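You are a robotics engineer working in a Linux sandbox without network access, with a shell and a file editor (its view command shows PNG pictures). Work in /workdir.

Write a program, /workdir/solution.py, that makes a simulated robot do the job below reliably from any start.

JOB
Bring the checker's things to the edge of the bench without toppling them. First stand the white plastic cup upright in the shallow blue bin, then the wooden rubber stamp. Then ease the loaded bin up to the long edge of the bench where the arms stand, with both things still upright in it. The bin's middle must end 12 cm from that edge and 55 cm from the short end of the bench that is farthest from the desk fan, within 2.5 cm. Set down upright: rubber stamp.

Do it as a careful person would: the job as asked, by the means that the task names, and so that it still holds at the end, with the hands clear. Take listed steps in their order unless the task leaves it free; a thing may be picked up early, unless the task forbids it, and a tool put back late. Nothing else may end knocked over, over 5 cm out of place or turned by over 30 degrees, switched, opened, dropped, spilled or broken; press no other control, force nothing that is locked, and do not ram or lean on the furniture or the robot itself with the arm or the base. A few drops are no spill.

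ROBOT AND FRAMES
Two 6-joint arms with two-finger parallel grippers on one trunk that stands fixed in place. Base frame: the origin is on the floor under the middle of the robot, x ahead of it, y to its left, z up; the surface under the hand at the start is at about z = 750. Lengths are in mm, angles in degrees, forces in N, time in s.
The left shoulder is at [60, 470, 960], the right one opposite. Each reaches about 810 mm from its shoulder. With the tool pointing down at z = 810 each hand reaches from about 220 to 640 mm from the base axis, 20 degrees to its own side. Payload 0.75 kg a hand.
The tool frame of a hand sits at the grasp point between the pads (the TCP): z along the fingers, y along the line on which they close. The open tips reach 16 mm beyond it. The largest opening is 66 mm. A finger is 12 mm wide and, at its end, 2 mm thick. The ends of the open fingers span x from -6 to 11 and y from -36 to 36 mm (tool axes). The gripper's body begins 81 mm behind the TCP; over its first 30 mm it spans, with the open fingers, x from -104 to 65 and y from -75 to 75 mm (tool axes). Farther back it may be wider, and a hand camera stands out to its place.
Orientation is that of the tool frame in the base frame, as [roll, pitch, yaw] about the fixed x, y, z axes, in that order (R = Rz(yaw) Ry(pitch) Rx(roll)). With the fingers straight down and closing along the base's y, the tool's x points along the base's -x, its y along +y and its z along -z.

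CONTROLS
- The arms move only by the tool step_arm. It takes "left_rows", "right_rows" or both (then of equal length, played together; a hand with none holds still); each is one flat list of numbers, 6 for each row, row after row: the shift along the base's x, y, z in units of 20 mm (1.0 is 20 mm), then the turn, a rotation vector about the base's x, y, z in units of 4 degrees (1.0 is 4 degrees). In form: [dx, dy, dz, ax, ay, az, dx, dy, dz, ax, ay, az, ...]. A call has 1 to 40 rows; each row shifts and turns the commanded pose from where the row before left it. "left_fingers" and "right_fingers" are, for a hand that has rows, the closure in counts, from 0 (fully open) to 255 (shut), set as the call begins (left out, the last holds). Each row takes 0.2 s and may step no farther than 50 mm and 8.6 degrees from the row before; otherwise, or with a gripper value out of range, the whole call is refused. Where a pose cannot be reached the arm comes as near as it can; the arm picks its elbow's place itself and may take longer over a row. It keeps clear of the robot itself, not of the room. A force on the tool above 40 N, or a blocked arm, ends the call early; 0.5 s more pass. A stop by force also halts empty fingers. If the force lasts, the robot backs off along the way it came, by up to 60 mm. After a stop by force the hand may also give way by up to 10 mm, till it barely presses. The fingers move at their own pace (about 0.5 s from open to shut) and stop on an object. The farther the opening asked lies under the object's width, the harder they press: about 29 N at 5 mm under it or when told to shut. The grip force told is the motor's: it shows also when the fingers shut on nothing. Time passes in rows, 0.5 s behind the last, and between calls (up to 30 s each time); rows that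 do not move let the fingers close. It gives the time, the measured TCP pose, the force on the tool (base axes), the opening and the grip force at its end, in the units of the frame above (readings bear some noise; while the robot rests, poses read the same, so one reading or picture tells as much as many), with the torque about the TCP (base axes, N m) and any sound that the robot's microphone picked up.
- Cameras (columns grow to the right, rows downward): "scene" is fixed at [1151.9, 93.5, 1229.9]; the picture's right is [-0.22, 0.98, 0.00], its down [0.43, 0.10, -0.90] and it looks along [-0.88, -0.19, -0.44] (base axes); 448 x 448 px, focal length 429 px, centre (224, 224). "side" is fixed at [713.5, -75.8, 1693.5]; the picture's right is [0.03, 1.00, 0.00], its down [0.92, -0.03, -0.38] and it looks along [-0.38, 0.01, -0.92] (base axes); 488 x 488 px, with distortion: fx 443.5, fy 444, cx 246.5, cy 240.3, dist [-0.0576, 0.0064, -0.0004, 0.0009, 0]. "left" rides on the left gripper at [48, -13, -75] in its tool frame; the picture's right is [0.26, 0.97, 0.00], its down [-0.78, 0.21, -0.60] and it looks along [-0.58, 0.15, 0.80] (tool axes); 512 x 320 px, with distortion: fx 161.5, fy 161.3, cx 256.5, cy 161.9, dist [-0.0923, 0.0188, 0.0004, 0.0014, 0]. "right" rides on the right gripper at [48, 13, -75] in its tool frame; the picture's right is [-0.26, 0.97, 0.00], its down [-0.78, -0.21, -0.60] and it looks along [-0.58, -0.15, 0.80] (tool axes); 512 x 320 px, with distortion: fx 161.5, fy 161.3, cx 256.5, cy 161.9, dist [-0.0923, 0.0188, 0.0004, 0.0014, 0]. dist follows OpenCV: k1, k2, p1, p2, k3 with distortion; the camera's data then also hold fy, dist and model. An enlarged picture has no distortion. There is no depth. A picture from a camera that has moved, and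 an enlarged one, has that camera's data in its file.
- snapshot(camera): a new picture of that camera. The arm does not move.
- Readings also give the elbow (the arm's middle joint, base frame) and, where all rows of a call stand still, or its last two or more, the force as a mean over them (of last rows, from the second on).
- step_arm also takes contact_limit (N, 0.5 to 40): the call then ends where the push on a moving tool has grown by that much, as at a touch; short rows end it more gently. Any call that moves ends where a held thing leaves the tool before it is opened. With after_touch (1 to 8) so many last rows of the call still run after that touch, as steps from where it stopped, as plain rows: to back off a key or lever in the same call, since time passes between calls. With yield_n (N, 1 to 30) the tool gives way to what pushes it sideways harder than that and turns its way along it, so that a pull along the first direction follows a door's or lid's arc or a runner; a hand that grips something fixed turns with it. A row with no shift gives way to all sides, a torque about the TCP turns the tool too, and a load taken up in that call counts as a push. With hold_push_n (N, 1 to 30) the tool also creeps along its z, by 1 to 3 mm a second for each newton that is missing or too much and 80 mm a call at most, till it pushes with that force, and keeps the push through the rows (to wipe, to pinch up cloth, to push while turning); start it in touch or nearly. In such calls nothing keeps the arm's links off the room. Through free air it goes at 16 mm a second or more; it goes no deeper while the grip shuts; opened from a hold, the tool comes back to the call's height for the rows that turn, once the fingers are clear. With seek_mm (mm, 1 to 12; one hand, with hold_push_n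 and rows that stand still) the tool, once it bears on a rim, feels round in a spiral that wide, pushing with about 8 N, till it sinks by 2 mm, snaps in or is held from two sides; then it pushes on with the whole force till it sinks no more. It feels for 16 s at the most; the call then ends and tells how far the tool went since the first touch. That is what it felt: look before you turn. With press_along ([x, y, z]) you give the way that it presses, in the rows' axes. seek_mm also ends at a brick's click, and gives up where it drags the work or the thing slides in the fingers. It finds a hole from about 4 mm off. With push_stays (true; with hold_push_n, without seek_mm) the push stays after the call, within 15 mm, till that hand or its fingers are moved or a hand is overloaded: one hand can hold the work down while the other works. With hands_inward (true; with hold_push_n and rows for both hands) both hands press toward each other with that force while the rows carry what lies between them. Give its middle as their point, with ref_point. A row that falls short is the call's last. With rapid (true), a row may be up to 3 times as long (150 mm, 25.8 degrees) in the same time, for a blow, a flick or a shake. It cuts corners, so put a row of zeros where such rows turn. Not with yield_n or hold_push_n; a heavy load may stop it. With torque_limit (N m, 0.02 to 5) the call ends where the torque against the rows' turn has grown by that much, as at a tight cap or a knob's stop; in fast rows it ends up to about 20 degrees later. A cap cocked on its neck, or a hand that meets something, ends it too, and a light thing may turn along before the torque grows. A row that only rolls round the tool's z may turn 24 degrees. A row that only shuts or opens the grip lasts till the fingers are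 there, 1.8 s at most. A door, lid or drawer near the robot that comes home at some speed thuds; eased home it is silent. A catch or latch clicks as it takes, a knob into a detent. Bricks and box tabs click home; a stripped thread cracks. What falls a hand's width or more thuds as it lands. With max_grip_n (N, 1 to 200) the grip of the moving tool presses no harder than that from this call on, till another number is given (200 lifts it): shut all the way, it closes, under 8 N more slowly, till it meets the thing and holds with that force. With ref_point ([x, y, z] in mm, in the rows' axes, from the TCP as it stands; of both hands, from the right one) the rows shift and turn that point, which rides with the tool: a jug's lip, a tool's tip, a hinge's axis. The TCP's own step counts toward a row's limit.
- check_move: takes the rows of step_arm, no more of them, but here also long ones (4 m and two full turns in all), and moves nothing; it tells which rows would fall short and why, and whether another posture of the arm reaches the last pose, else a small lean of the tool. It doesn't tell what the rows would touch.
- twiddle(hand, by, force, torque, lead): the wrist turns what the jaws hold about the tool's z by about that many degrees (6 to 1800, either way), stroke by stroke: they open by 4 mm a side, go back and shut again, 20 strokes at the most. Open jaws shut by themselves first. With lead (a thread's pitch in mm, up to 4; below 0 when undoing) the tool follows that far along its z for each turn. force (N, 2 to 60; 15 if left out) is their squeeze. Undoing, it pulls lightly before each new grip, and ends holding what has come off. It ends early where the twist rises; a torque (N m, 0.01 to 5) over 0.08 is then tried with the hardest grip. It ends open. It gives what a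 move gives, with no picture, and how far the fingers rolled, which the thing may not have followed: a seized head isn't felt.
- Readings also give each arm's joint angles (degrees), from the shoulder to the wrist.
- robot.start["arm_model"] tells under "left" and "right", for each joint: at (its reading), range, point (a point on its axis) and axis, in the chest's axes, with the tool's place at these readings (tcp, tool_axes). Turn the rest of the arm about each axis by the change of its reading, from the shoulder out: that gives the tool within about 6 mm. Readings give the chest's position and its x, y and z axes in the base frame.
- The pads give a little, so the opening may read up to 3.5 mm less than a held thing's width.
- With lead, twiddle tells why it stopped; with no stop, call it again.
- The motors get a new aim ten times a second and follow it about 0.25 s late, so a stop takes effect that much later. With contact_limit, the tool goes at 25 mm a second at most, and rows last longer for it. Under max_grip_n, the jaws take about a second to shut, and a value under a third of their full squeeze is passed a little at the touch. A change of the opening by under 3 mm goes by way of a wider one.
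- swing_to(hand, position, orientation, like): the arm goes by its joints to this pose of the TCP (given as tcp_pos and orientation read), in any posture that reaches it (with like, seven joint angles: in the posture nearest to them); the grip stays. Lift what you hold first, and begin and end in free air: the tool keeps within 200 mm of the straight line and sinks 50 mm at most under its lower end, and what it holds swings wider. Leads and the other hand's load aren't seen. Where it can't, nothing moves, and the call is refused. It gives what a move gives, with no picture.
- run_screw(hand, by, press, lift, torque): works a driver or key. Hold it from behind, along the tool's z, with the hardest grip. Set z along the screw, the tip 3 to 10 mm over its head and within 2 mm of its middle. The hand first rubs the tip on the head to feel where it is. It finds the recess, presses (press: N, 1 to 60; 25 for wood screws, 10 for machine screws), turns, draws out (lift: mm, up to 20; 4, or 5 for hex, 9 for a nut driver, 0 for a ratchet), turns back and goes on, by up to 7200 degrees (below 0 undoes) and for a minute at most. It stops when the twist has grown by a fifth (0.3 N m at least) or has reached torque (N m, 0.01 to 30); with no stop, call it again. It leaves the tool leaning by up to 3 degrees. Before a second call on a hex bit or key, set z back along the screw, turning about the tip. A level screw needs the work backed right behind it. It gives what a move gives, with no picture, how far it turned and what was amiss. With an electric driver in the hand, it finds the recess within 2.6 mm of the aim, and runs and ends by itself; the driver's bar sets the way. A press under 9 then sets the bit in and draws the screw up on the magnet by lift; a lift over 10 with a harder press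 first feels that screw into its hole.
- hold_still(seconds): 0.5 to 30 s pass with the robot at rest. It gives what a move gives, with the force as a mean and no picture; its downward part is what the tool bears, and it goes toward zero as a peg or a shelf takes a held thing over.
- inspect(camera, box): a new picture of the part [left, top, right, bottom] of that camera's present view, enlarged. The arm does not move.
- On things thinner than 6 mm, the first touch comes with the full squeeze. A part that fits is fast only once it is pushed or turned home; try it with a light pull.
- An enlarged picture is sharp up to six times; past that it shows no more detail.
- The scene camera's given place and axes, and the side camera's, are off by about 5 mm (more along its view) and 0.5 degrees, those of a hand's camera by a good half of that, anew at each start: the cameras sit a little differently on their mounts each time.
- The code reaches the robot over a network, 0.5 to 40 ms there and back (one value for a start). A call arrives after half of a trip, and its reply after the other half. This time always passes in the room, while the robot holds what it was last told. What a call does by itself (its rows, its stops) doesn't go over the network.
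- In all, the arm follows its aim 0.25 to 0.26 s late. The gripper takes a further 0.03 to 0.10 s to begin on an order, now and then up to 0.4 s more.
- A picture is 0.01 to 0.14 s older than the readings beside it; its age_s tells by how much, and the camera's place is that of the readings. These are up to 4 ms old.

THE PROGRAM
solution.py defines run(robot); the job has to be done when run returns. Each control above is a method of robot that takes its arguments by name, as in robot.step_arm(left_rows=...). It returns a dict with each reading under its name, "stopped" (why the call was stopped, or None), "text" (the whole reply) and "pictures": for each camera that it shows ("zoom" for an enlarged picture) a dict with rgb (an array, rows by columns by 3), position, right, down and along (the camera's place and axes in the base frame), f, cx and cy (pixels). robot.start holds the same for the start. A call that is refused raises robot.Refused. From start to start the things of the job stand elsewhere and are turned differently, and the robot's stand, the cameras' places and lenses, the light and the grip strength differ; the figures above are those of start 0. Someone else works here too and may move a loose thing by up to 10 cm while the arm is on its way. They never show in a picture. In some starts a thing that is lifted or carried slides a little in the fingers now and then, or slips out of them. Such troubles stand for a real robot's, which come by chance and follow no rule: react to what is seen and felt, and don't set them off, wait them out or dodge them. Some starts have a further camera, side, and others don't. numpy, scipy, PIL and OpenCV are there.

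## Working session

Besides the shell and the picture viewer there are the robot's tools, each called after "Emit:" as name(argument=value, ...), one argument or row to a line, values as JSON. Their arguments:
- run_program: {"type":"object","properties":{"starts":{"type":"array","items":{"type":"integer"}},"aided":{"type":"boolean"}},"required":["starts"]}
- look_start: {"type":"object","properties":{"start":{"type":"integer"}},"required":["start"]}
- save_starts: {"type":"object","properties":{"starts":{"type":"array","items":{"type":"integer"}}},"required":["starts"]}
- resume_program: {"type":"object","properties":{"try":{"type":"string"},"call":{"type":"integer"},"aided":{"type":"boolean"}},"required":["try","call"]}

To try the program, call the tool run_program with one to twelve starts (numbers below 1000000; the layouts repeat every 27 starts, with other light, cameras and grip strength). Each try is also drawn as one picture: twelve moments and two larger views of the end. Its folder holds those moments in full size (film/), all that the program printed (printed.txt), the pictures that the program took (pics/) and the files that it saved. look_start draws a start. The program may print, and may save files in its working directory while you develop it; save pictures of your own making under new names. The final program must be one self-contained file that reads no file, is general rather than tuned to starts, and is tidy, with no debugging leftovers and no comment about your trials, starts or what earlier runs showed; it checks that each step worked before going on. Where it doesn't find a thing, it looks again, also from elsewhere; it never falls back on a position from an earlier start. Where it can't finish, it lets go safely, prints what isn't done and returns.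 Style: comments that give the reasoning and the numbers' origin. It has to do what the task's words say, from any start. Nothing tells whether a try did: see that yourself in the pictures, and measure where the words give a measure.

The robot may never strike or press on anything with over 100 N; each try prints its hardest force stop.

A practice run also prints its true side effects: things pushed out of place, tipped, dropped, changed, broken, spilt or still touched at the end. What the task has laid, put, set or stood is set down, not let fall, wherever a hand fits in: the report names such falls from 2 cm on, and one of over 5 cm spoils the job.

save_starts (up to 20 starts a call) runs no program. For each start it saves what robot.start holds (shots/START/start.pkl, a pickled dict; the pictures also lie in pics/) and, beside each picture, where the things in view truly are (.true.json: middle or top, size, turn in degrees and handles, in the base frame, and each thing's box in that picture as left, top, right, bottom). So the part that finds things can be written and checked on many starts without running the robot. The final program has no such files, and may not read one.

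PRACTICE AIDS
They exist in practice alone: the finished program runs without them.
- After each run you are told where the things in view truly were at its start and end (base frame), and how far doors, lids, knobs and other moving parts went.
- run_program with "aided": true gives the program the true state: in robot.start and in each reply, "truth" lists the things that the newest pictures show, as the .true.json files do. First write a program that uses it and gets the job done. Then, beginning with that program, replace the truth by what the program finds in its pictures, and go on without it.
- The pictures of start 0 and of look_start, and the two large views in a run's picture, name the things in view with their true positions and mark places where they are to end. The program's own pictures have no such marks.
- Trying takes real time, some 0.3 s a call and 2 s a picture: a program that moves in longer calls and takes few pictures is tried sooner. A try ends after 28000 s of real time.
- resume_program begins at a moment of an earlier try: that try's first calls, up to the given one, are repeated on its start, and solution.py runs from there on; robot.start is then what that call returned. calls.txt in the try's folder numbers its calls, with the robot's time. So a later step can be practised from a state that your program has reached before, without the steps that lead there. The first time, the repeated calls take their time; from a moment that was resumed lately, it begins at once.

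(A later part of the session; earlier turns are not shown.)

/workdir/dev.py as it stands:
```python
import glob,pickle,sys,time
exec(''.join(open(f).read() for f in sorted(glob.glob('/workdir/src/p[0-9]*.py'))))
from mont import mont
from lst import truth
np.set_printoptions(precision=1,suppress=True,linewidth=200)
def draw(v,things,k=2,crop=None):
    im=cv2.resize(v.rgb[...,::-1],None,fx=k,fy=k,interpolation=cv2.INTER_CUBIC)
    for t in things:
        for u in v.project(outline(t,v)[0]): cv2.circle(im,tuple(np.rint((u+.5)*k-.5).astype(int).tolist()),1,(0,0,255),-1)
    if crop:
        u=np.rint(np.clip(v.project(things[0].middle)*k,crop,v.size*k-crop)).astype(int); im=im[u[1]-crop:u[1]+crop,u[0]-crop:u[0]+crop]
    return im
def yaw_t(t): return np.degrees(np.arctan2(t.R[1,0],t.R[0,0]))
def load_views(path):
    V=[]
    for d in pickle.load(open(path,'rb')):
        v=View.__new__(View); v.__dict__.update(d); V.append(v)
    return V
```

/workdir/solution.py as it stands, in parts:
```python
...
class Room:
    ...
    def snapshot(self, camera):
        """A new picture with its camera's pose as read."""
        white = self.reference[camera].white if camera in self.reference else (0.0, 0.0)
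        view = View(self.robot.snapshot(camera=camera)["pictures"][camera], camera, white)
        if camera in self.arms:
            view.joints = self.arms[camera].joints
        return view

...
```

```bash
cd /workdir; wc -l src/*; cat src/p8_job.py
```

```text
  154 src/p1_views.py
  129 src/p2_map.py
  337 src/p3_things.py
  280 src/p4_arm.py
  102 src/p5_room.py
   90 src/p6_bench.py
  279 src/p7_plan.py
  443 src/p8_job.py
 1814 total


# ---------------------------------------------------------------------------------------------------------------------
# The job
# ---------------------------------------------------------------------------------------------------------------------

# The part of the bench in which the hands can work.
WORK_LOW, WORK_HIGH = np.array([190.0, -650.0]), np.array([700.0, 650.0])
# A thing that is really there matches over 0.6 of its outline, a chance likeness about 0.4.
# Just where it is expected, at its last place or in the fingers, there is no room for chance and less will do.
SEEN, SEEN_AS_EXPECTED = 0.5, 0.38
# What the opening reads on the cup's wall, the stamp's knob and the bin's rim; shut on nothing it reads 0.
GRIPPED = {CUP: (1.0, 12.0), STAMP: (12.0, 34.0), BIN: (3.0, 22.0)}
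# A thing that has slid this far in the fingers has used up half of its hold.
SLID = 11.0
# The joints' friction reads as an upward force of up to 11 N on a sinking hand; beyond that, something bears it.
BORNE = 12.0
# An idle hand waits here, beside the work and out of the cameras' way.
PARK = np.array([310.0, 560.0, 1060.0])
# The job allows the bin 25 mm; most of that is kept for the error of the map.
GOAL_WITHIN, GOAL_ALLOWED = 7.0, 18.0

# A grip as it was made: the arm, the tool's pose, and the thing as it then stood.
Grip = collections.namedtuple("Grip", "arm R p found")


class Job:
    """Does, again and again, the first step that the pictures show as not yet done."""

    def __init__(self, robot):
        self.room = Room(robot)
        self.arms = list(self.room.arms.values())
        self.things = {}
        self.goal = None
        # The last trouble, till all things have been seen again.
        self.trouble = None
        # Grows whenever a grip turns out too tight, so that the next plan is another.
        self.slack = SLACK
        # While the fingers are on a thing: the grip, and the thing's pose in tool axes.
        self.grip = self.held = None

    # Seeing

    def others(self, shape):
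        return [thing for other, thing in self.things.items() if other is not shape]

    def locate(self, shape, views, anywhere=False):
        """Finds the thing in the views, near where it was or anywhere. Gives whether it did."""
        views, last = among(self.others(shape), views), self.things.get(shape)
        found = []
        if last:
            # Someone may move it by 100 mm, and it may fall over from there.
            found = [fit(last, views)] + search(shape, views, last.middle[:2] - 160, last.middle[:2] + 160)
        if anywhere:
            found += search(shape, views, WORK_LOW, WORK_HIGH)

        def doubt(thing):
            """Having tipped or gone far needs better evidence than having stayed."""
            tipped = thing.lying and not (last and last.lying)
            gone = np.linalg.norm(thing.middle - last.middle) if last else 0
            return 0.1 * tipped + np.interp(gone, (3, 10, 160, 400), (0, 0.04, 0.06, 0.12))

        best = max(found, key=lambda thing: thing.quality - doubt(thing), default=None)
        if best is None:
            return False
        stayed = last and np.linalg.norm(best.middle - last.middle) < 5
        if best.quality < (SEEN_AS_EXPECTED if stayed else SEEN + min(doubt(best), 0.08)):
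            return False
        if shape is BIN and last:
            self.shift_bin(best.p - last.p)
        self.things[shape] = best
        return True

    def shift_bin(self, shift):
        """Notes that the bin has moved, with what stands in it."""
        bin_ = self.things[BIN]
        for shape, thing in self.things.items():
            if over_bin(bin_, thing.middle) and thing.lowest < BENCH_Z + 15:
                self.things[shape] = thing.moved(np.eye(3), shift)

    def look_at(self, shape, arm):
        """Finds the thing anew. Gives how far it is from where it was last seen."""
        last = self.things[shape]
        # A thing that is just being moved shows at another place in each picture, so there are several tries.
        for _ in range(3):
            if self.locate(shape, self.room.pictures(arm)):
                return np.linalg.norm(self.things[shape].middle - last.middle)
        raise Trouble(f"the {shape.name} is not where it was")

    def others_moved(self, shape, views):
        """Whether the views show that one of the other things has been moved, perhaps into the hand's way."""
        before = dict(self.things)
        for other in self.others(shape):
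            self.locate(other.shape, views)
        # Seen in passing, a thing that stands still may seem up to 7 mm off; then its last close look is kept.
        if all(np.linalg.norm(self.things[each].middle - thing.middle) < 10 for each, thing in before.items()):
            self.things = before
        return self.things is not before

    def look_over(self):
        """Finds all three things from above, from more and more viewpoints."""
        for arm in self.arms:
            self.rise(arm)
        views = []
        for k, pose in enumerate(((370, 170, 1060), (470, 190, 1060), (380, 400, 1060), (520, 330, 1040, 0, 15))):
            views += self.room.from_both_hands(*pose) + self.room.pictures()
            missing = [shape.name for shape in (BIN, CUP, STAMP) if not self.locate(shape, views, anywhere=k > 1)]
            if not missing:
                return
        raise Trouble("not to be seen: " + ", ".join(missing))

    def get_bearings(self, height):
        """Maps the bench, and finds the things and the bin's goal on it."""
        views = self.room.survey(height)
        # Tilted back, the hand cameras see the bench's near edge.
        for y in (480, 150):
            views += self.room.from_both_hands(330, y, height - 20, 0, -20)
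        self.things = {}
        self.locate(BIN, views, anywhere=True)
        if self.locate(CUP, views, anywhere=True):
            self.room.balance(views, lambda own: white_on(self.things[CUP], own))
        self.locate(STAMP, views, anywhere=True)
        self.goal = find_goal(views, side_without_fan(self.room))
        if len(self.things) < 3:
            self.look_over()

    def see_in_hand(self):
        """Checks that the thing is still in the hand and finds how it has slid. Gives the pictures."""
        shape, views = self.held.shape, self.room.pictures(self.grip.arm)
        R, p = self.grip.arm.pose
        thing = self.things[shape] = self.held.moved(R, p)
        self.check_grip()
        # Between flat pads it can slide along them and swing about the closing line, and hardly any other way.
        shifts = [np.r_[axis, 0, 0, 0] for axis in (R * [4, 1, 5]).T]
        twists = np.radians([R[:, 0], 6 * R[:, 1], 4 * thing.R[:, 2]])
        give = np.r_[shifts, np.c_[np.cross(twists, thing.middle - p), twists]].T
        seen = among(self.others(shape), views)
        # A long slide is out of one fit's reach, so lower and swung poses are tried too, but must fit clearly better.
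        best = None
        for drop, swing in itertools.product((0, 10, 20), np.radians((0, -12, 12))):
            swung = turn(swing * R[:, 1])
            # Hanging free, it has twice the freedom of a standing thing, so twice as much of it has to show.
            other = fit(thing.moved(swung, p - swung @ p - drop * UP), seen, (8, 5, 3, 3), give, enough=0.8)
            if best is None or other.quality > best.quality + 0.05:
                best = other
        # Where it is too hidden to tell, the last pose stands.
        if best.quality > SEEN_AS_EXPECTED:
            # Nothing slides upward, but the fit may creep that way, as the hand's camera looks along the thing.
            best = best.moved(np.eye(3), min(thing.middle[2] - best.middle[2], 0) * UP)
            self.things[shape], self.held = best, best.moved(*inverse(R, p))
        return views

    # Handling

    def rise(self, arm):
        R, p = arm.pose
        if p[2] < TRAVEL_Z - 10:
            above = hover_over(p, 0)
            arm.move(arm.eased(R, above), above, speed=120, tries=2)

    def park(self, arm):
        self.rise(arm)
        place = PARK * [1, arm.side, 1]
        if arm.off(pointing(0), place) > 40:
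            arm.move(pointing(0), place, speed=220, tries=1)

    def holds(self):
        low, high = GRIPPED[self.held.shape]
        return low < self.grip.arm.gap < high

    def check_grip(self):
        if not self.holds():
            raise Trouble(f"the {self.held.shape.name} is not in the grip")

    def take(self, shape, way):
        """Grips the thing. Gives False, with nothing touched, if it or another was moved meanwhile."""
        _, arm, R, p = way
        for other in self.arms:
            if other is not arm:
                self.park(other)
        planned, back = self.things[shape], way_back(self.things[shape])
        arm.fingers(OPENING[shape])
        arm.move(R, hover_over(p, back=back), within=5)
        # It goes down only to a thing that two looks show at the same place.
        for _ in range(6):
            if self.look_at(shape, arm) < 2.5:
                break
        if self.others_moved(shape, self.room.pictures(arm)):
            return False
        # Errors within the jaws' room are taken up on the way; after larger ones the grip is planned anew.
        for distance, speed, within in ((NEAR, 100, 3), (0, 60, 2)):
            error = self.things[shape].middle - planned.middle
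            if np.linalg.norm(error) > 15:
                self.rise(arm)
                return False
            arm.move(R, p + error + distance * back, speed, within)
            if self.look_at(shape, arm) > 6:
                self.withdraw(arm, back)
                return False
        p = p + self.things[shape].middle - planned.middle
        if arm.off(R, p) > 2.5:
            arm.move(R, p, speed=60, within=2)
        # 8 mm is a third of the deepest grip's reserve; a hand that is farther off would hold by its tips alone.
        if arm.off(R, p) > 8:
            self.withdraw(arm, back)
            raise Trouble(f"the hand does not get down to the {shape.name}")
        self.grip = Grip(arm, *arm.pose, self.things[shape])
        self.held = self.things[shape].moved(*inverse(*arm.pose))
        arm.fingers(0)
        self.check_grip()
        return True

    def withdraw(self, arm, back):
        R, p = arm.pose
        above = hover_over(p, back=back)
        arm.move(R, p + NEAR * back, speed=60, tries=1)
        arm.move(arm.eased(R, above), above, speed=120, tries=1)

    def release(self):
        shape, arm = self.held.shape, self.grip.arm
        arm.fingers(OPENING[shape])
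        self.grip = self.held = None
        self.withdraw(arm, way_back(self.things[shape]))

    def tool_for(self, target):
        """The pose of the tool that brings the held thing to the target's pose."""
        R = target.R @ self.held.R.T
        return R, target.p - R @ self.held.p

    def lift(self, height):
        """Lifts the gripped thing. If it slides far in the fingers, it is put back for a new grip: gives False."""
        arm, R, p, found = self.grip
        # The first 25 mm try the grip while a fall would do no harm.
        for rise, speed in ((25, 60), (height, 120)):
            arm.move(R, p + rise * UP, speed)
            self.see_in_hand()
            if np.linalg.norm(self.held.placed(found.local(p))) > SLID:
                self.put_back()
                return False
        return True

    def carry(self, spots, height):
        """Sets the lifted thing on the best of the spots."""
        shape, arm = self.held.shape, self.grip.arm
        # The way is planned anew as long as something turns out to have been moved, or the thing to have swung.
        for _ in range(5):
            bin_, others = self.things[BIN], self.others(shape)
            ways = (plan_setting(arm, shape, *inverse(self.held.R, self.held.p), spots, others, slack)
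                    for slack in (SLACK, 0, -SLACK))
            way = next(filter(None, ways), None)
            if way is None:
                self.slack += SLACK
                raise Trouble(f"there is no way to set the {shape.name} down")
            target = self.held.moved(way.R, way.p)
            arm.move(way.R, way.p + height * UP, speed=150, within=6)
            views = self.see_in_hand()
            if not self.locate(BIN, views):
                self.look_at(BIN, arm)
            # Leaning the hand by 4 degrees to make up for a swing takes the 5 mm of room that were planned round it.
            lean = np.degrees(np.arccos(min(self.tool_for(target)[0][:, 2] @ way.R[:, 2], 1)))
            if np.linalg.norm(self.things[BIN].p - bin_.p) > 5 or self.others_moved(shape, views):
                spots = spots_in_bin(self.arms, shape, self.things)
            elif lean < 4:
                self.set_down(target)
                return
        raise Trouble(f"the {shape.name} or the things round it do not keep still")

    def set_down(self, target):
        """Lowers the held thing to the target's pose, and lets go only once it is seen or felt to be down."""
        shape, arm = target.shape, self.grip.arm
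        # It stops 20 mm above the floor for a look.
        R, p = self.tool_for(target)
        arm.move(R, p + min(20, self.things[shape].lowest - target.lowest) * UP, speed=80, within=3, tries=3)
        self.see_in_hand()
        # From here the hand only sinks, since it has no room to lean; a thing that leans a little rights itself.
        # Each step aims 1 mm under the floor, and what the hand falls short of that adds up to a push. At 0.3 N a mm,
        # friction alone can hold the hand back by 40 mm, so it is the force that tells of the floor.
        short = 0.0
        for _ in range(6):
            aim = p + (target.lowest - 1 - self.held.moved(R, p).lowest) * UP
            arm.move(R, aim, speed=40, tries=1)
            short += arm.pose[1][2] - aim[2]
            self.see_in_hand()
            thing = self.things[shape]
            above, borne = thing.lowest - target.lowest, arm.upward_force > BORNE
            if borne or above < 3:
                break
        if borne:
            # Taking back all of the shortfall restores the balance that the hand had in the air, so it stays put.
            R, p = arm.pose
            arm.move(R, p + short * UP, speed=40, tries=1)
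        # The pictures may miss a slide by some 15 mm; borne higher up, it rests on something else.
        # Not borne, it may be 6 mm up at the most, which is too little for it to bounce over.
        if above > (15 if borne else 6):
            raise Trouble(f"the {shape.name} does not come down")
        self.things[shape] = target.moved(np.eye(3), (thing.middle - target.middle) * [1, 1, 0])
        self.release()
        self.look_at(shape, arm)

    def put_back(self):
        """Sets the held thing down as it was found; from afar it comes back at carrying height."""
        arm, found = self.grip.arm, self.grip.found
        (R, p), (now_R, now_p) = self.tool_for(found), arm.pose
        if np.linalg.norm((now_p - p)[:2]) > 20:
            top = max(now_p[2], p[2] + CARRY)
            arm.move(now_R, np.r_[now_p[:2], top], speed=100)
            arm.move(R, np.r_[p[:2], top], speed=120, within=5)
        self.set_down(found)

    def let_go(self):
        """After a trouble: a thing that is still held is put back, and the hand opens and rises."""
        try:
            if self.grip and self.held.shape is not BIN:
                self.things[self.held.shape] = self.held.moved(*self.grip.arm.pose)
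                # A stop also halts the fingers, so only shutting them again tells what they hold.
                self.grip.arm.fingers(0)
                if self.holds():
                    self.put_back()
        finally:
            if self.grip:
                self.release()

    # The steps

    def transfer(self, shape, way, spots, height):
        if self.take(shape, way) and self.lift(height):
            self.carry(spots, height)

    def bring_to_bin(self, shape):
        """Takes the thing one stage further: up on its foot, to a relay spot or into the bin."""
        thing, others = self.things[shape], self.others(shape)
        if thing.lying:
            self.stand_up(shape)
            return
        in_bin = spots_in_bin(self.arms, shape, self.things)
        onward = grips_toward(self.arms, shape, in_bin, others, self.slack)
        if not onward:
            self.draw_bin_nearer()
            return
        way, relay = plan_transfer(self.arms, thing, onward, others, self.goal[0])
        self.transfer(shape, way, relay or in_bin, CARRY)

    def stand_up(self, shape):
        """Stands a fallen thing up where it lies. If there is no room for that, it is first laid in the open."""
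        thing, others = self.things[shape], self.others(shape)
        (way, spots), height = plan_righting(self.arms, thing, others), RIGHTING_LIFT
        if way is None:
            (way, spots), height = plan_laying_clear(self.arms, thing, others, self.goal[0]), CARRY
        if way:
            self.transfer(shape, way, spots, height)
        elif over_bin(self.things[BIN], thing.middle):
            self.draw_bin_nearer()
        else:
            raise Trouble(f"no hand gets at the fallen {shape.name}")

    def draw_bin_nearer(self):
        """For when no hand reaches far enough into the bin. It comes no nearer to the edge than its goal."""
        bin_ = self.things[BIN]
        nearer = bin_.moved(np.eye(3), np.array([-60.0, 0, 0]))
        outside = [each.middle for each in self.others(BIN) if not over_bin(bin_, each.middle)]
        # 70 mm is the cup's radius and room for a finger.
        if nearer.p[0] < self.goal[0] or any(over_bin(nearer, middle, 70) for middle in outside):
            raise Trouble("no hand reaches into the bin")
        self.slide_bin(nearer.p[:2])

    def slide_bin(self, goal):
        """Pinches the bin's rim and slides it over the cloth, slowly enough that nothing in it rocks."""
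        way, shift = plan_slide(self.arms, self.things[BIN], goal, list(self.things.values()))
        if not self.take(BIN, way):
            return
        arm, R, p, _ = self.grip
        # In legs of 45 mm the soft arm stays on the line; 1 mm of lift keeps it from leaning on the rim.
        legs = int(np.linalg.norm(shift) / 45) + 1
        for leg in range(1, legs + 1):
            before = arm.pose[1]
            arm.move(R, p + shift * leg / legs + UP, speed=50, within=4 if leg == legs else 15)
            self.shift_bin((arm.pose[1] - before) * [1, 1, 0])
            self.check_grip()
        self.release()
        self.look_over()

    def stands_in_bin(self, shape):
        if shape not in self.things or BIN not in self.things:
            return False
        thing = self.things[shape]
        return (thing.tilt < 10 and thing.lowest < BENCH_Z + 15
                and over_bin(self.things[BIN], thing.p, -BIN_LIP - 10))

    def bin_within(self, distance):
        if self.goal is None or BIN not in self.things:
            return False
        return np.linalg.norm(self.things[BIN].p[:2] - self.goal) < distance

    def work(self):
        """Five rounds would do; the rest are for relays, moved things and second tries."""
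        troubles = 0
        for _ in range(30):
            try:
                if self.goal is None:
                    # Each new survey is made from another height.
                    self.get_bearings(1080 + 30 * (troubles % 3))
                elif self.trouble:
                    self.let_go()
                    self.look_over()
                elif not self.stands_in_bin(CUP):
                    self.bring_to_bin(CUP)
                elif not self.stands_in_bin(STAMP):
                    self.bring_to_bin(STAMP)
                elif not self.bin_within(GOAL_WITHIN):
                    self.slide_bin(self.goal)
                else:
                    return
                self.trouble = None
            except Trouble as trouble:
                print("Looking again:", trouble)
                troubles, self.trouble = troubles + 1, str(trouble)
                if troubles == 8:
                    return

    def finish(self):
        """Clears the hands and tells how the job stands."""
        try:
            self.let_go()
            for arm in self.arms:
                self.park(arm)
        except Trouble as trouble:
            print("The hands may not be clear:", trouble)
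        undone = [f"the {each.name} does not stand in the bin" for each in (CUP, STAMP) if not self.stands_in_bin(each)]
        if not self.bin_within(GOAL_ALLOWED):
            undone.append("the bin is not at its place")
        if self.trouble:
            undone.append(f"the end state could not be checked ({self.trouble})")
        print("Not done: " + "; ".join(undone) if undone else "Done: cup and stamp stand in the bin at its place.")


def run(robot):
    job = Job(robot)
    try:
        job.work()
    except Exception as fault:
        # Even an unforeseen fault must end with the hands clear and a report.
        job.trouble = repr(fault)
    job.finish()
```

```bash
cd /workdir; cat show.py; python3 show.py 039_start181:48,49,50; grep -n "" runs/039_start181/calls.txt | sed -n 1,5p; grep -n " 35[0-9]\.\| 34[4-9]\.\| 36[0-2]\." runs/039_start181/calls.txt | cut -c1-260
```

```text
from dev import *
SH={s.name:s for s in(CUP,STAMP,BIN)}
def load_look(run,n):
    tag,D,T=pickle.load(open(f'runs/{run}/look{n:02d}.pkl','rb'));V=[]
    if isinstance(D,int): V=load_look(run,D)[0]; D=[]
    for d in D:
        v=View.__new__(View); v.__dict__.update(d); v.bin=None; c=d.get('clear')
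        if v.rgb.ndim<3: v.rgb=cv2.imdecode(v.rgb,1); c=np.unpackbits(c)[:v.rgb[...,0].size].reshape(v.rgb.shape[:2])>0
        v.balance(np.array(v.white)); v.clear=v.clear if c is None else c; V.append(v)
    return V,[Thing(SH[a],R,p,q) for a,R,p,q in T]
if __name__=='__main__':
    ims=[]
    for a in sys.argv[1:]:
        run,ns=a.split(':')
        for n in ns.split(','):
            V,T=load_look(run,int(n)); T=T[:1]
            r=[draw(V[0],T,1)]+[draw(v,T,2,160) if T else cv2.resize(v.rgb[...,::-1],(320,320)) for v in V[1:] if v.camera in('scene','side')][:2]
            ims.append(np.hstack(r+[np.zeros((320,320,3),np.uint8)]*(3-len(r))))
    mont(ims,1 if len(ims)<4 else 2,'v/a.png')
1:1 2.0 s step_arm
2:2 2.1 s snapshot
3:3 2.1 s snapshot
4:4 4.3 s step_arm
5:5 4.3 s snapshot
```

```bash
cd /workdir; cat src/p4_arm.py; cat probe.py
```

```text
# ---------------------------------------------------------------------------------------------------------------------
# The arms
# ---------------------------------------------------------------------------------------------------------------------

# From the robot's data: the largest opening, the time of a row, and the tool's axes when it points down.
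FULL_GAP, ROW_SECONDS = 66.0, 0.2
TOOL_DOWN = np.diag([-1.0, 1.0, -1.0])
# Of the seven joint readings the third has no range: the arms have six joints.
JOINTS = [0, 1, 3, 4, 5, 6]
# The sharp corner of each open fingertip in tool axes, as the hand cameras see it.
FINGERTIPS = np.array([[7.5, -33.7, 16.5], [7.5, 33.7, 16.5]])
# From the point where the wrist's three axes meet to the TCP, by the arm's model.
WRIST = 200.0
# The joints' friction reads as a force on the tool, the more so the straighter the arm. With the wrist farther
# than this from the shoulder, the elbow is bent by under 45 degrees and that force can reach the robot's stop of 40 N.
EASY_STRETCH = 560.0
# The robot's own table: its front edge and its top.
TABLE_X, TABLE_Z = 165.0, 838.0


class Trouble(Exception):
    """A step did not work out."""


def wrapped(angle):
    return (angle + np.pi) % (2 * np.pi) - np.pi


def pointing(yaw, tilt=0.0):
    """The tool straight down, tilted forward about its closing line, then turned about the vertical (degrees)."""
    return turn(UP * np.radians(yaw)) @ turn([0, -np.radians(tilt), 0]) @ TOOL_DOWN


def yaw_of(R):
    """The tool's turn about the vertical, taken from its closing line."""
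    return np.arctan2(-R[..., 0, 1], R[..., 1, 1])


class Arm:
    """One arm. Its readings are off by some degrees, so its true pose comes from a model taught by its camera."""

    def __init__(self, robot, name, readings):
        self.robot, self.name, self.readings = robot, name, readings
        model, chest = robot.start["arm_model"][name], np.array(robot.start["chest position"])
        axes = np.array(robot.start["chest axes"])
        self.points = chest + np.array(model["point"])[JOINTS] @ axes
        self.axes = unit(np.array(model["axis"])[JOINTS] @ axes)
        self.zero = np.radians(model["at"])[JOINTS]
        self.limits = np.radians(model["range"])[JOINTS]
        self.tool = (np.array(model["tool_axes"]) @ axes).T, chest + np.array(model["tcp"]) @ axes
        self.shoulder = self.points[1]
        self.side = np.sign(self.shoulder[1])
        # The camera's mount in tool axes, as the robot's data give it.
        right, along = unit(np.array([0.256 * self.side, 0.967, 0])), np.array([-0.577, 0.153 * self.side, 0.803])
        along = unit(along - right * (along @ right))
        self.mount_R = np.array([right, np.cross(along, right), along]).T
        self.mount_p = np.array([48.3, -12.8 * self.side, -75.1])
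        # Six joint offsets, then a shift and a turn of the whole arm.
        self.errors = np.zeros(12)
        self.sightings = []

    @property
    def joints(self):
        return np.radians(self.readings[self.name + "_joint angles"])[JOINTS]

    @property
    def gap(self):
        return self.readings[self.name + "_finger_gap"]

    @property
    def upward_force(self):
        return self.readings[self.name + "_wrist_force"][2]

    def chain(self, joints):
        """Tool axes, TCP and Jacobian for each row of joint angles."""
        joints = np.atleast_2d(joints)
        R, t = np.tile(np.eye(3), (len(joints), 1, 1)), np.zeros((len(joints), 3))
        points, axes = [], []
        for k in range(6):
            points.append(R @ self.points[k] + t)
            axes.append(R @ self.axes[k])
            R = R @ turn(np.outer(joints[:, k] - self.zero[k], self.axes[k]))
            t = points[-1] - R @ self.points[k]
        p = R @ self.tool[1] + t
        columns = [np.c_[np.cross(axis, p - point), axis] for point, axis in zip(points, axes)]
        return R @ self.tool[0], p, np.stack(columns, -1)

    def truly(self, joints):
        """The same with the errors that the camera has taught."""
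        R, p, slope = self.chain(joints + self.errors[:6])
        whole = turn(self.errors[9:])
        return whole @ R, p @ whole.T + self.errors[6:9], slope

    @property
    def pose(self):
        R, p, _ = self.truly(self.joints)
        return R[0], p[0]

    @property
    def camera_pose(self):
        R, p = self.pose
        return R @ self.mount_R, p + R @ self.mount_p

    def hide_in(self, view):
        """Masks the gripper's body and the forearm in another camera's view: lit, they are too grey to tell."""
        R, p = self.pose
        # The body's size is from the robot's data; the links are some 90 mm thick.
        ball = lathe([(25, -38), (45, 0), (25, 38)], 8)
        wrist, elbow = p - WRIST * R[:, 2], np.array(self.readings[self.name + "_elbow"])
        body = np.array(list(itertools.product((-104, 65), (-75, 75), (-81, -135)))) @ R.T + p
        view.hide([body, np.r_[ball + p - 125 * R[:, 2], ball + wrist], np.r_[ball + wrist, ball + elbow]])

    def find_mount(self, views):
        """Corrects the camera's place on the gripper by where it sees the open fingertips."""
        # Only what rides with the camera stays black, under 0.4 of the cloth's light, in all of its pictures.
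        bright = np.max([view.rgb.max(2) / view.level for view in views], 0).astype(np.float32)
        soft = cv2.GaussianBlur(ramp(bright, 0.3, 0.55), (0, 0), 0.8)
        black = np.argwhere(opened(bright < 0.42, 1))[:, ::-1]
        eye = copy.copy(views[0])
        eye.R, eye.C = self.mount_R, self.mount_p
        seen = []
        for tip in FINGERTIPS:
            expected = eye.project(tip)
            way = eye.project(tip + [2, -np.sign(tip[1]), 2]) - expected
            # The tip is the black pixel farthest that way, within the 22 pixels that the mount could be off by.
            near = black[np.linalg.norm(black - expected, axis=1) < 22]
            if not len(near):
                return
            corner = near[(near @ way).argmax()].astype(np.float32).reshape(1, 1, 2)
            seen.append(cv2.cornerSubPix(soft, corner, (4, 4), (-1, -1), (3, 30, 0.01)).ravel())

        def misses(shift):
            """Half a pixel of measuring error weighs as much as 3 mm of mounting error."""
            return np.r_[(eye.project(FINGERTIPS - shift) - seen).ravel() / 0.5, shift / 3]

        # A fit that is off by several times these errors has mistaken something else for a tip.
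        best = optimize.least_squares(misses, np.zeros(3))
        if best.cost < 10:
            self.mount_p = self.mount_p + best.x

    def learn(self, view):
        """Adds a picture whose true camera pose is known, and fits the errors to all such pictures."""
        self.sightings.append((view.joints, view.R, view.C))
        joints, camera_R, camera_p = map(np.array, zip(*self.sightings))
        seen_R = camera_R @ self.mount_R.T
        seen_p = camera_p - seen_R @ self.mount_p
        # A sighting is good to 1 mm and 0.2 degrees.
        weights = np.tile(np.repeat([1.0, np.radians(0.2)], 3) ** -2, (len(joints), 1))
        # Sag and play vary with the posture, so the newest counts most.
        weights[-1] *= 8
        # The joints are off by some 3 degrees, the map by 4 mm and half a degree.
        trust = np.repeat([np.radians(3), np.radians(3), 4.0, np.radians(0.5)], 3) ** -2
        for _ in range(4):
            R, p, slope = self.truly(joints)
            miss = np.c_[seen_p - p, rotvec_of(seen_R @ R.transpose(0, 2, 1))]
            whole = np.tile(np.eye(6), (len(joints), 1, 1))
            whole[:, :3, 3:] = np.cross(p[:, None], np.eye(3))
            slope = np.concatenate([slope, whole], 2)
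            self.errors += np.linalg.solve(np.einsum("nij,ni,nik->jk", slope, weights, slope) + np.diag(trust),
                                           np.einsum("nij,ni,ni->j", slope, weights, miss) - trust * self.errors)

    def stretch(self, R, p):
        """How far the wrist is from the shoulder with the tool at this pose."""
        return np.linalg.norm(p - WRIST * R[..., 2] - self.shoulder, axis=-1)

    def eased(self, R, p):
        """The tool's orientation, leaned about the TCP as far as it takes for an easy stretch."""
        excess = max(self.stretch(R, p) - EASY_STRETCH, 0)
        return turn(unit(np.cross(self.shoulder - p, R[:, 2])) * excess / WRIST) @ R

    def bearing(self, p):
        """The direction of a place from the shoulder, seen from above."""
        return np.arctan2(*(p - self.shoulder).T[1::-1])

    def heading(self, R, p):
        """The tool's yaw, counted so that it jumps only where the wrist's roll ends: facing its own shoulder."""
        return self.bearing(p) + wrapped(yaw_of(R) - self.bearing(p))

    def solve(self, R, p):
        """Joint readings that put the tool truly at each pose, and the degrees left to a joint's limit."""
        R, p = np.reshape(R, (-1, 3, 3)), np.reshape(p, (-1, 3))
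        joints = np.tile(self.zero, (len(p), 1))
        # The search begins from the start posture, swung and rolled toward the pose.
        swing = self.bearing(p) - self.bearing(self.tool[1])
        joints[:, 0] += swing * np.sign(self.axes[0, 2])
        joints[:, 5] += (yaw_of(R) - yaw_of(self.tool[0]) - swing) * np.sign(self.axes[5, 2])
        # A radian of turn weighs as much as the 200 mm from the wrist to the TCP.
        scale = np.repeat([1.0, 200.0], 3)
        for _ in range(25):
            now_R, now_p, slope = self.truly(joints)
            miss = np.c_[p - now_p, rotvec_of(R @ now_R.transpose(0, 2, 1))] * scale
            if np.abs(miss).max() < 0.05:
                break
            # Damped Newton steps of 0.4 radians at most stay in the same posture of the arm.
            slope = slope * scale[:, None]
            normal = slope.transpose(0, 2, 1) @ slope + 100 * np.eye(6)
            step = np.linalg.solve(normal, slope.transpose(0, 2, 1) @ miss[..., None])[..., 0]
            joints += step / np.maximum(1, np.abs(step).max(1, keepdims=True) / 0.4)
        joints = wrapped(joints)
        spare = np.degrees(np.minimum(joints - self.limits[:, 0], self.limits[:, 1] - joints).min(1))
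        return joints, np.where(np.abs(miss).max(1) < 1, spare, -np.inf)

    def rows_to(self, R, p, count):
        """Rows that start and end softly and take the tool straight to a true pose."""
        (from_R, to_R), (from_p, to_p), _ = self.chain(np.r_[[self.joints], self.solve(R, p)[0]])
        # The turn is split in two, so that the spin about the vertical goes the way round that the wrist allows.
        spin = self.heading(to_R, to_p) - self.heading(from_R, from_p)
        lean = rotvec_of(turn(-spin * UP) @ to_R @ from_R.T)
        pace = np.minimum(np.minimum(np.arange(count), np.arange(count)[::-1]) + 1, 3)
        share = np.r_[0, np.cumsum(pace) / pace.sum()]
        way = turn(np.outer(share * spin, UP)) @ turn(np.outer(share, lean))
        turns = np.degrees(rotvec_of(way[1:] @ way[:-1].transpose(0, 2, 1)))
        # Rows count in units of 20 mm and 4 degrees.
        return np.c_[np.outer(np.diff(share), to_p - from_p) / 20, turns / 4]

    def rows_needed(self, R, p, speed):
        """How many rows a move takes at this speed (mm/s); a call has room for 38 and the two still ones."""
        now_R, now_p = self.pose
        spin = self.heading(R, p) - self.heading(now_R, now_p)
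        angle = np.degrees(abs(spin) + np.linalg.norm(rotvec_of(turn(-spin * UP) @ R @ now_R.T)))
        # 6.5 degrees keeps a row under its limit of 8.6; the soft start and end add two rows.
        steady = max(np.linalg.norm(p - now_p) / (speed * ROW_SECONDS), angle / 6.5)
        return 1 if steady < 0.7 else int(min(steady + 3, 38))

    def held_back(self, R, above, p):
        """Whether the robot would stop the way down from above to the pose, as too near to its own body."""
        # Beyond 100 mm from its table, neither fingers nor wrist are in question.
        if min(p[0], (p - WRIST * R[:, 2])[0]) > TABLE_X + 100:
            return False
        # The command may have to lead the tool by 4 mm, down and toward the robot.
        rows = np.r_[self.rows_to(R, above, 4).ravel(), (p - above - [4, 0, 4]) / 20, 0, 0, 0]
        return "robot's body" in self.robot.check_move(**{self.name + "_rows": rows.tolist()})["text"]

    def step(self, **arguments):
        """One call of step_arm. Gives why it was stopped, if it was."""
        try:
            reply = self.robot.step_arm(**arguments)
        except self.robot.Refused as refusal:
            raise Trouble(f"a move was refused: {refusal}") from refusal
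        self.readings.update(reply)
        return reply["stopped"]

    def off(self, R, p):
        """How far the tool is from a pose: mm, with a degree counted as 1.5 mm (the length of a held thing)."""
        now_R, now_p = self.pose
        return max(np.linalg.norm(p - now_p), 1.5 * np.degrees(np.linalg.norm(rotvec_of(R @ now_R.T))))

    def move(self, R, p, speed=170, within=15.0, tries=4):
        """Goes straight to a true pose. The soft joints fall short, so it adds the rest till it is within reach."""
        for _ in range(tries):
            go_together({self: (R, p)}, speed)
            if self.off(R, p) < within:
                break

    def fingers(self, gap):
        """Opens or shuts to that gap. Four still rows give the fingers their 0.5 s and the delay before it."""
        counts = int(round(255 * (1 - gap / FULL_GAP)))
        # A stop by force halts the fingers too, but also takes the strain off the arm, so it is worth repeating.
        for _ in range(3):
            stopped = self.step(**{self.name + "_rows": [0] * 24, self.name + "_fingers": counts})
            if not stopped:
                return
        raise Trouble(f"the fingers were stopped: {stopped}")


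def go_together(poses, speed=170):
    """One call that moves each arm to its pose. Two still rows at the end let the lagging joints arrive."""
    # On a nearly straight arm a stop by force may be friction alone, so there it is believed only the second time.
    straight = any(max(arm.stretch(*arm.pose), arm.stretch(*pose)) > EASY_STRETCH for arm, pose in poses.items())
    for _ in range(2 if straight else 1):
        count = max(arm.rows_needed(*pose, speed) for arm, pose in poses.items())
        stopped = next(iter(poses)).step(**{arm.name + "_rows": arm.rows_to(*pose, count).ravel().tolist() + [0] * 12
                                            for arm, pose in poses.items()})
        if not stopped:
            return
        if "force" not in stopped:
            break
    raise Trouble(f"a move was stopped: {stopped}")
def run(robot):
    def show(tag,r):
        t=[t for t in robot.snapshot(camera='left').get('truth',[]) if 'stamp' in t['name']]
        print(tag,r['left_tcp_pos'],r.get('left_mean force'),r['left_finger_gap'],r.get('stopped'),t and (t[0]['foot_top_z'],t[0]['tilt']))
    show('0',robot.start)
    show('still',robot.step_arm(left_rows=[0]*24))
    for k in range(5):
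        show('down17',robot.step_arm(left_rows=[0,0,-17/80,0,0,0]*4+[0]*12))
    show('open',robot.step_arm(left_rows=[0]*24,left_fingers=54))
    show('up56',robot.step_arm(left_rows=[0,0,56/160,0,0,0]*8+[0]*12))
```

View /workdir/v/a.png

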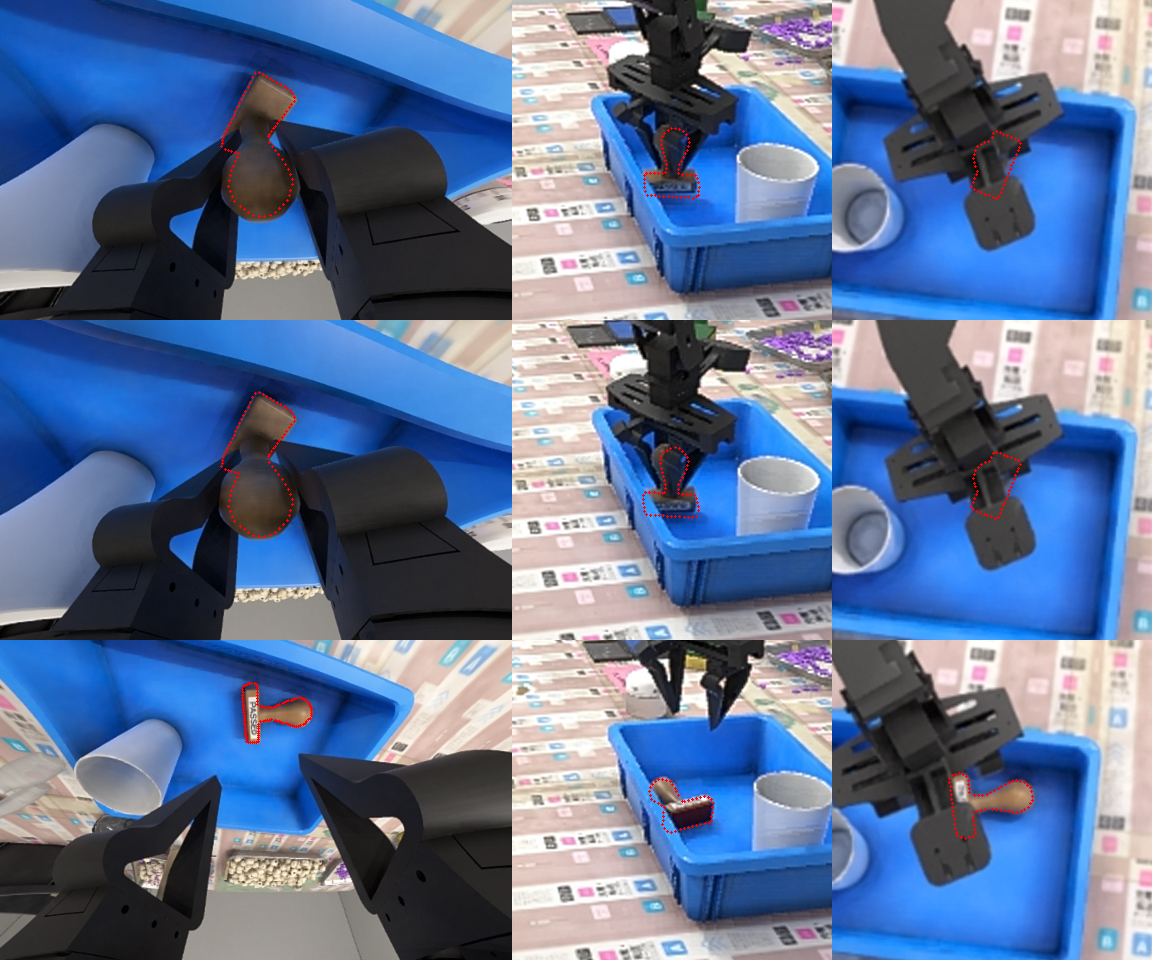

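```bash
cd /workdir; awk '$2>=343 && $2<=363' runs/039_start181/calls.txt; ls runs/039_start181; grep -n -i "side eff\|fell\|tipp\|drop" runs/039_start181/*.txt | head
```

```text
328 343.8 s step_arm
calls.txt
film
film.png
force.txt
log.txt
look01.pkl
look02.pkl
look03.pkl
look04.pkl
look05.pkl
look06.pkl
look07.pkl
look08.pkl
look09.pkl
look10.pkl
look11.pkl
look12.pkl
look13.pkl
look14.pkl
look15.pkl
look16.pkl
look17.pkl
look18.pkl
look19.pkl
look20.pkl
look21.pkl
look22.pkl
look23.pkl
look24.pkl
look25.pkl
look26.pkl
look27.pkl
look28.pkl
look29.pkl
look30.pkl
look31.pkl
look32.pkl
look33.pkl
look34.pkl
look35.pkl
look36.pkl
look37.pkl
look38.pkl
look39.pkl
look40.pkl
look41.pkl
look42.pkl
look43.pkl
look44.pkl
look45.pkl
look46.pkl
look47.pkl
look48.pkl
look49.pkl
look50.pkl
look51.pkl
look52.pkl
look53.pkl
look54.pkl
look55.pkl
look56.pkl
look57.pkl
look58.pkl
look59.pkl
look60.pkl
look61.pkl
look62.pkl
look63.pkl
look64.pkl
look65.pkl
look66.pkl
look67.pkl
look68.pkl
look69.pkl
look70.pkl
look71.pkl
look72.pkl
look73.pkl
look74.pkl
look75.pkl
look76.pkl
look77.pkl
look78.pkl
look79.pkl
look80.pkl
look81.pkl
look82.pkl
look83.pkl
look84.pkl
look85.pkl
look86.pkl
look87.pkl
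look88.pkl
look89.pkl
look90.pkl
look91.pkl
look92.pkl
look93.pkl
look94.pkl
look95.pkl
pics
printed.txt
solution.py
```

```bash
cd /workdir; sed -n 325,362p runs/039_start181/calls.txt; cat runs/039_start181/force.txt | head; cat runs/039_start181/printed.txt | head -20; cat rel.py; cat debug.py
```

```text
325 336.0 s snapshot
326 336.1 s snapshot
327 340.7 s step_arm
328 343.8 s step_arm
left 529 10.5 -11.8 1.9
left 579 -6.3 3.3 -2.7
left 531 21.2 -2.6 8.6
left 404 11.6 -2.5 5.1
left 423 -9.4 -6.7 -6.2
left 448 -12.7 0.3 -6.7
left 546 -14.6 15.6 -9.0
left 368 8.7 -6.7 3.7
left 326 10.0 -5.2 6.5
left 400 -4.5 -0.6 -1.9
Looking again: no hand reaches into the bin
Looking again: no hand reaches into the bin
Looking again: no hand reaches into the bin
Looking again: no hand reaches into the bin
Looking again: no hand reaches into the bin
Looking again: no hand reaches into the bin
Looking again: no hand reaches into the bin
Looking again: no hand reaches into the bin
Not done: the stamp does not stand in the bin; the bin is not at its place; the end state could not be checked (no hand reaches into the bin)
goal [358.8  78.2] bin [ 368.8 -153.7]

# ---- aided logging of true release heights ----
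_rel=Job.release
def _r(j):
    sh=j.held.shape
    if sh is not BIN:
        T=[t for t in j.room.robot.snapshot(camera=j.grip.arm.name).get('truth',[]) if t['name'] in('rubber stamp' if sh is STAMP else 'reject cup',)]
        if T: print('REL',sh.name,T[0]['foot_top_z'][0],'tilt',T[0]['tilt'],'Fz',j.grip.arm.upward_force,end='; ')
    _rel(j)
Job.release=_r


# ---- debug appendix ----
import time as _time, pickle as _pickle, resource as _res
np.set_printoptions(precision=1,suppress=True,linewidth=200)
_T0=_time.time(); _N=[0]
def LOG(*a):
    with open('log.txt','a') as f: print('%4.0f'%(_time.time()-_T0),*[round(float(x),2) if isinstance(x,(float,np.floating)) else x for x in a],file=f)
def _t(t): return '%s %s tilt %.1f yaw %.1f q %.2f;'%(t.shape.name,t.p,t.tilt,np.degrees(np.arctan2(t.R[1,0],t.R[0,0])),t.quality)
_last=[None]
def KEEP(views,things,tag):
    _N[0]+=1
    same=_last[0] is not None and _last[0][0]==[id(v) for v in views] and _last[0][2] is views[0]
    D=_last[0][1] if same else [{k:(cv2.imencode('.png',x)[1] if k=='rgb' else np.packbits(x) if k=='clear' else x) for k,x in v.__dict__.items() if k not in('likeness','tints','cloth','by_bin','bin')} for v in views]
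    if not same: _last[0]=([id(v) for v in views],_N[0],views[0])
    _pickle.dump((tag,D,[(t.shape.name,t.R,t.p,t.quality) for t in things]),open('look%02d.pkl'%_N[0],'wb'))
    LOG('look',_N[0],tag,_t(things[0]) if things else '')
def _wrap(owner,name,after):
    f=getattr(owner,name) if owner else globals()[name]
    def g(*a,**k):
        r=f(*a,**k); after(r,*a,**k); return r
    setattr(owner,name,g) if owner else globals().__setitem__(name,g)
_wrap(Job,'locate',lambda r,j,s,v,anywhere=False:KEEP(v,([j.things[s]] if s in j.things else [])+j.others(s),'ok' if r else 'MISS '+s.name))
_wrap(Job,'see_in_hand',lambda r,j:(KEEP(r,[j.things[j.held.shape]]+j.others(j.held.shape),'hand'),LOG('  held',j.held.p,j.held.R[:,2]*57.3,'gap',j.grip.arm.gap,'slid',np.linalg.norm(j.held.placed(j.grip.found.local(j.grip.p))),'low',j.things[j.held.shape].lowest)))
_wrap(Job,'take',lambda r,j,s,w:LOG('take',r,w.arm.gap,w.arm.readings[w.arm.name+'_finger_force']))
_wrap(Job,'finish',lambda r,j:(LOG('END',*map(_t,j.things.values()),'goal',j.goal,'MB',_res.getrusage(0).ru_maxrss//1024),print('goal',j.goal,'bin',j.things[BIN].p[:2])))
_wrap(Arm,'move',lambda r,a,R,p,*x,**k:LOG(' move',a.name,p,a.pose[1]-p,np.degrees(rotvec_of(a.pose[0]@R.T))))
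_wrap(Arm,'step',lambda r,a,**k:(r and LOG('STOPPED',r,a.gap),print(a.name,round(a.stretch(*a.pose)),*a.readings[a.name+'_wrist_force'],file=open('force.txt','a'))))
_wrap(Arm,'held_back',lambda r,a,R,ab,p:r and LOG('held back',a.name,p,np.degrees(yaw_of(R)),np.degrees(np.arccos(min(1,-R[2,2])))))
_wrap(Room,'picture',lambda v,r,c:c in r.arms and LOG(' reg',c,v.C-v.C0,np.degrees(rotvec_of(v.R@v.R0.T))))
_w=lambda w:'cost %.1f %s %s yaw %.0f tilt %.0f'%(w.cost,w.arm.name,w.p,np.degrees(yaw_of(w.R)),np.degrees(np.arccos(min(1,-w.R[2,2]))))
_wrap(None,'plan_transfer',lambda r,*a:LOG('way',_w(r[0]),'RELAY' if r[1] else ''))
_wrap(None,'plan_righting',lambda r,*a:LOG('righting way',r[0] and _w(r[0])))
_wrap(Job,'lift',lambda r,*a:LOG('lift',r))
_wrap(None,'plan_slide',lambda r,*a:LOG('slide',_w(r[0]),r[1]))
_wrap(None,'line_through',lambda r,p,n:LOG('edge',r[0]*57.3,r[1],np.rint(p@r[0]-r[1]).astype(int)))
_wrap(None,'fan_evidence',lambda r,v:LOG('fan',v.camera,r.max()))
_init=Trouble.__init__
def _ti(self,*a): _init(self,*a); LOG('TROUBLE',*a)
Trouble.__init__=_ti
```

```bash
cd /workdir; python3 - <<'E'
C=[l.split() for l in open('runs/039_start181/calls.txt')]
F=open('runs/039_start181/force.txt').read().splitlines()
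S=[c for c in C if c[3]=='step_arm']
print(len(S),len(F))
for c,f in list(zip(S,F))[45:85]: print(c[0],c[1],f)
E
ls runs/039_start181/pics | sed -n 100,190p | tr '\n' ' '
```

```text
124 124
132 144.1 left 529 -11.2 18.8 0.5
136 146.5 left 528 1.3 -3.2 4.3
140 148.5 left 528 2.5 -4.2 5.0
141 150.9 left 533 -0.8 2.0 -9.1
142 153.0 left 549 -2.9 2.0 -9.0
146 158.4 left 416 -9.0 -4.4 -9.4
147 160.0 right 417 1.3 0.6 -1.8
148 164.9 right 527 -11.4 -20.7 -2.1
155 168.8 right 523 2.0 5.5 5.9
156 169.9 right 522 2.3 4.5 5.7
160 173.4 right 517 1.7 3.8 5.5
164 175.9 right 517 -3.3 -5.3 5.9
165 177.9 right 518 2.1 3.8 -8.4
166 179.8 right 519 0.3 1.3 -9.0
170 182.7 right 543 -1.3 -2.6 -10.0
174 186.1 right 551 -21.6 -17.1 -5.2
175 187.7 right 548 4.0 3.5 6.5
179 191.8 right 528 6.3 4.7 4.2
180 192.9 right 528 7.4 4.3 3.1
181 194.1 right 528 2.9 1.2 0.1
185 196.5 right 528 1.4 0.9 4.4
189 198.8 right 525 5.5 3.3 4.2
193 200.8 right 525 2.7 2.6 4.7
194 203.2 right 530 -1.2 -1.1 -9.0
195 205.3 right 546 -1.6 -1.8 -9.7
199 207.9 right 547 13.9 11.0 -2.7
200 211.7 right 532 20.1 15.9 -1.9
201 212.8 right 522 21.2 16.7 0.1
208 216.1 right 515 7.9 5.7 3.9
209 217.6 right 513 -3.9 -3.8 2.6
213 220.4 right 506 3.4 2.7 5.9
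214 221.5 right 506 3.1 2.6 5.0
218 223.5 right 505 9.4 7.5 9.2
219 225.6 right 486 19.1 12.6 6.6
220 227.7 right 461 14.8 10.8 4.0
221 229.2 right 459 5.8 4.4 0.0
222 231.6 right 467 0.1 -1.4 -10.6
223 233.3 right 479 -0.7 -1.2 -9.5
224 237.6 left 521 -13.1 14.3 -10.0
229 242.7 left 404 -2.6 -2.1 -4.9
078_scene.png 079_side.json 079_side.png 082_right.json 082_right.png 083_scene.json 083_scene.png 084_side.json 084_side.png 088_right.json 088_right.png 089_scene.json 089_scene.png 090_side.json 090_side.png 092_right.json 092_right.png 093_scene.json 093_scene.png 094_side.json 094_side.png 099_right.json 099_right.png 100_scene.json 100_scene.png 101_side.json 101_side.png 111_left.json 111_left.png 112_scene.json 112_scene.png 113_side.json 113_side.png 114_left.json 114_left.png 115_scene.json 115_scene.png 116_side.json 116_side.png 119_left.json 119_left.png 120_scene.json 120_scene.png 121_side.json 121_side.png 123_left.json 123_left.png 124_scene.json 124_scene.png 125_side.json 125_side.png 129_left.json 129_left.png 130_scene.json 130_scene.png 131_side.json 131_side.png 133_left.json 133_left.png 134_scene.json 134_scene.png 135_side.json 135_side.png 138_left.json 138_left.png 139_scene.json 139_scene.png 140_side.json 140_side.png 144_left.json 144_left.png 145_scene.json 145_scene.png 146_side.json 146_side.png 148_left.json 148_left.png 149_scene.json 149_scene.png 150_side.json 150_side.png 154_left.json 154_left.png 155_scene.json 155_scene.png 156_side.json 156_side.png 161_right.json 161_right.png 162_scene.json 162_scene.png 
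```

```bash
cd /workdir; python3 - <<'E'
C=[l.split() for l in open('runs/039_start181/calls.txt')]
F=open('runs/039_start181/force.txt').read().splitlines()
S=[c for c in C if c[3]=='step_arm']
for c,f in list(zip(S,F))[34:66]: print(c[0],c[1],f)
E
sed -n 160,186p runs/039_start181/calls.txt | tr '\n' ';'
```

```text
106 119.9 left 430 2.9 -2.5 5.8
107 121.1 left 430 0.3 -0.3 3.9
111 124.5 left 423 1.1 -1.5 6.1
115 127.1 left 423 -1.2 0.5 5.2
116 129.0 left 424 -3.2 1.4 -9.1
117 130.7 left 427 -1.8 1.2 -9.7
121 133.4 left 452 -0.6 -0.6 -10.1
125 136.8 left 558 -14.1 22.9 -4.7
126 137.9 left 556 2.5 -3.5 6.4
130 141.8 left 525 4.1 -4.9 5.0
131 142.9 left 525 -11.8 19.0 2.2
132 144.1 left 529 -11.2 18.8 0.5
136 146.5 left 528 1.3 -3.2 4.3
140 148.5 left 528 2.5 -4.2 5.0
141 150.9 left 533 -0.8 2.0 -9.1
142 153.0 left 549 -2.9 2.0 -9.0
146 158.4 left 416 -9.0 -4.4 -9.4
147 160.0 right 417 1.3 0.6 -1.8
148 164.9 right 527 -11.4 -20.7 -2.1
155 168.8 right 523 2.0 5.5 5.9
156 169.9 right 522 2.3 4.5 5.7
160 173.4 right 517 1.7 3.8 5.5
164 175.9 right 517 -3.3 -5.3 5.9
165 177.9 right 518 2.1 3.8 -8.4
166 179.8 right 519 0.3 1.3 -9.0
170 182.7 right 543 -1.3 -2.6 -10.0
174 186.1 right 551 -21.6 -17.1 -5.2
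175 187.7 right 548 4.0 3.5 6.5
179 191.8 right 528 6.3 4.7 4.2
180 192.9 right 528 7.4 4.3 3.1
181 194.1 right 528 2.9 1.2 0.1
185 196.5 right 528 1.4 0.9 4.4
160 173.4 s step_arm;161 173.4 s snapshot;162 173.6 s snapshot;163 173.7 s snapshot;164 175.9 s step_arm;165 177.9 s step_arm;166 179.8 s step_arm;167 179.8 s snapshot;168 180.0 s snapshot;169 180.1 s snapshot;170 182.7 s step_arm;171 182.7 s snapshot;172 182.8 s snapshot;173 182.9 s snapshot;174 186.1 s step_arm;175 187.7 s step_arm;176 187.7 s snapshot;177 187.9 s snapshot;178 188.0 s snapshot;179 191.8 s step_arm;180 192.9 s step_arm;181 194.1 s step_arm;182 194.1 s snapshot;183 194.2 s snapshot;184 194.3 s snapshot;185 196.5 s step_arm;186 196.6 s snapshot;
```

```bash
cd /workdir; cat > probe.py <<'E'
def run(robot):
    def show(tag,r):
        t=[t for t in robot.snapshot(camera='right').get('truth',[]) if 'stamp' in t['name']]
        print(tag,r['right_tcp_pos'],r['right_orientation'],r.get('right_wrist_force'),r['right_finger_gap'],r.get('stopped'),t and (t[0]['centre'],t[0]['foot_top_z'],t[0]['tilt']))
    show('0',robot.step_arm(right_rows=[0]*6))
    show('open',robot.step_arm(right_rows=[0]*24,right_fingers=int(round(255*(1-52/66)))))
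    show('still',robot.step_arm(right_rows=[0]*24))
E
grep -n "OPENING" src/p7_plan.py | head -3; cp probe.py solution.py
```

```text
14:OPENING = {CUP: 36.0, STAMP: 52.0, BIN: 40.0}
142:    return choose(arm, options, OPENING[shape], others, CARRY, slack=slack)
164:            best = cheapest([best, choose(arm, options, OPENING[thing.shape], others, back=way_back(thing))])
```

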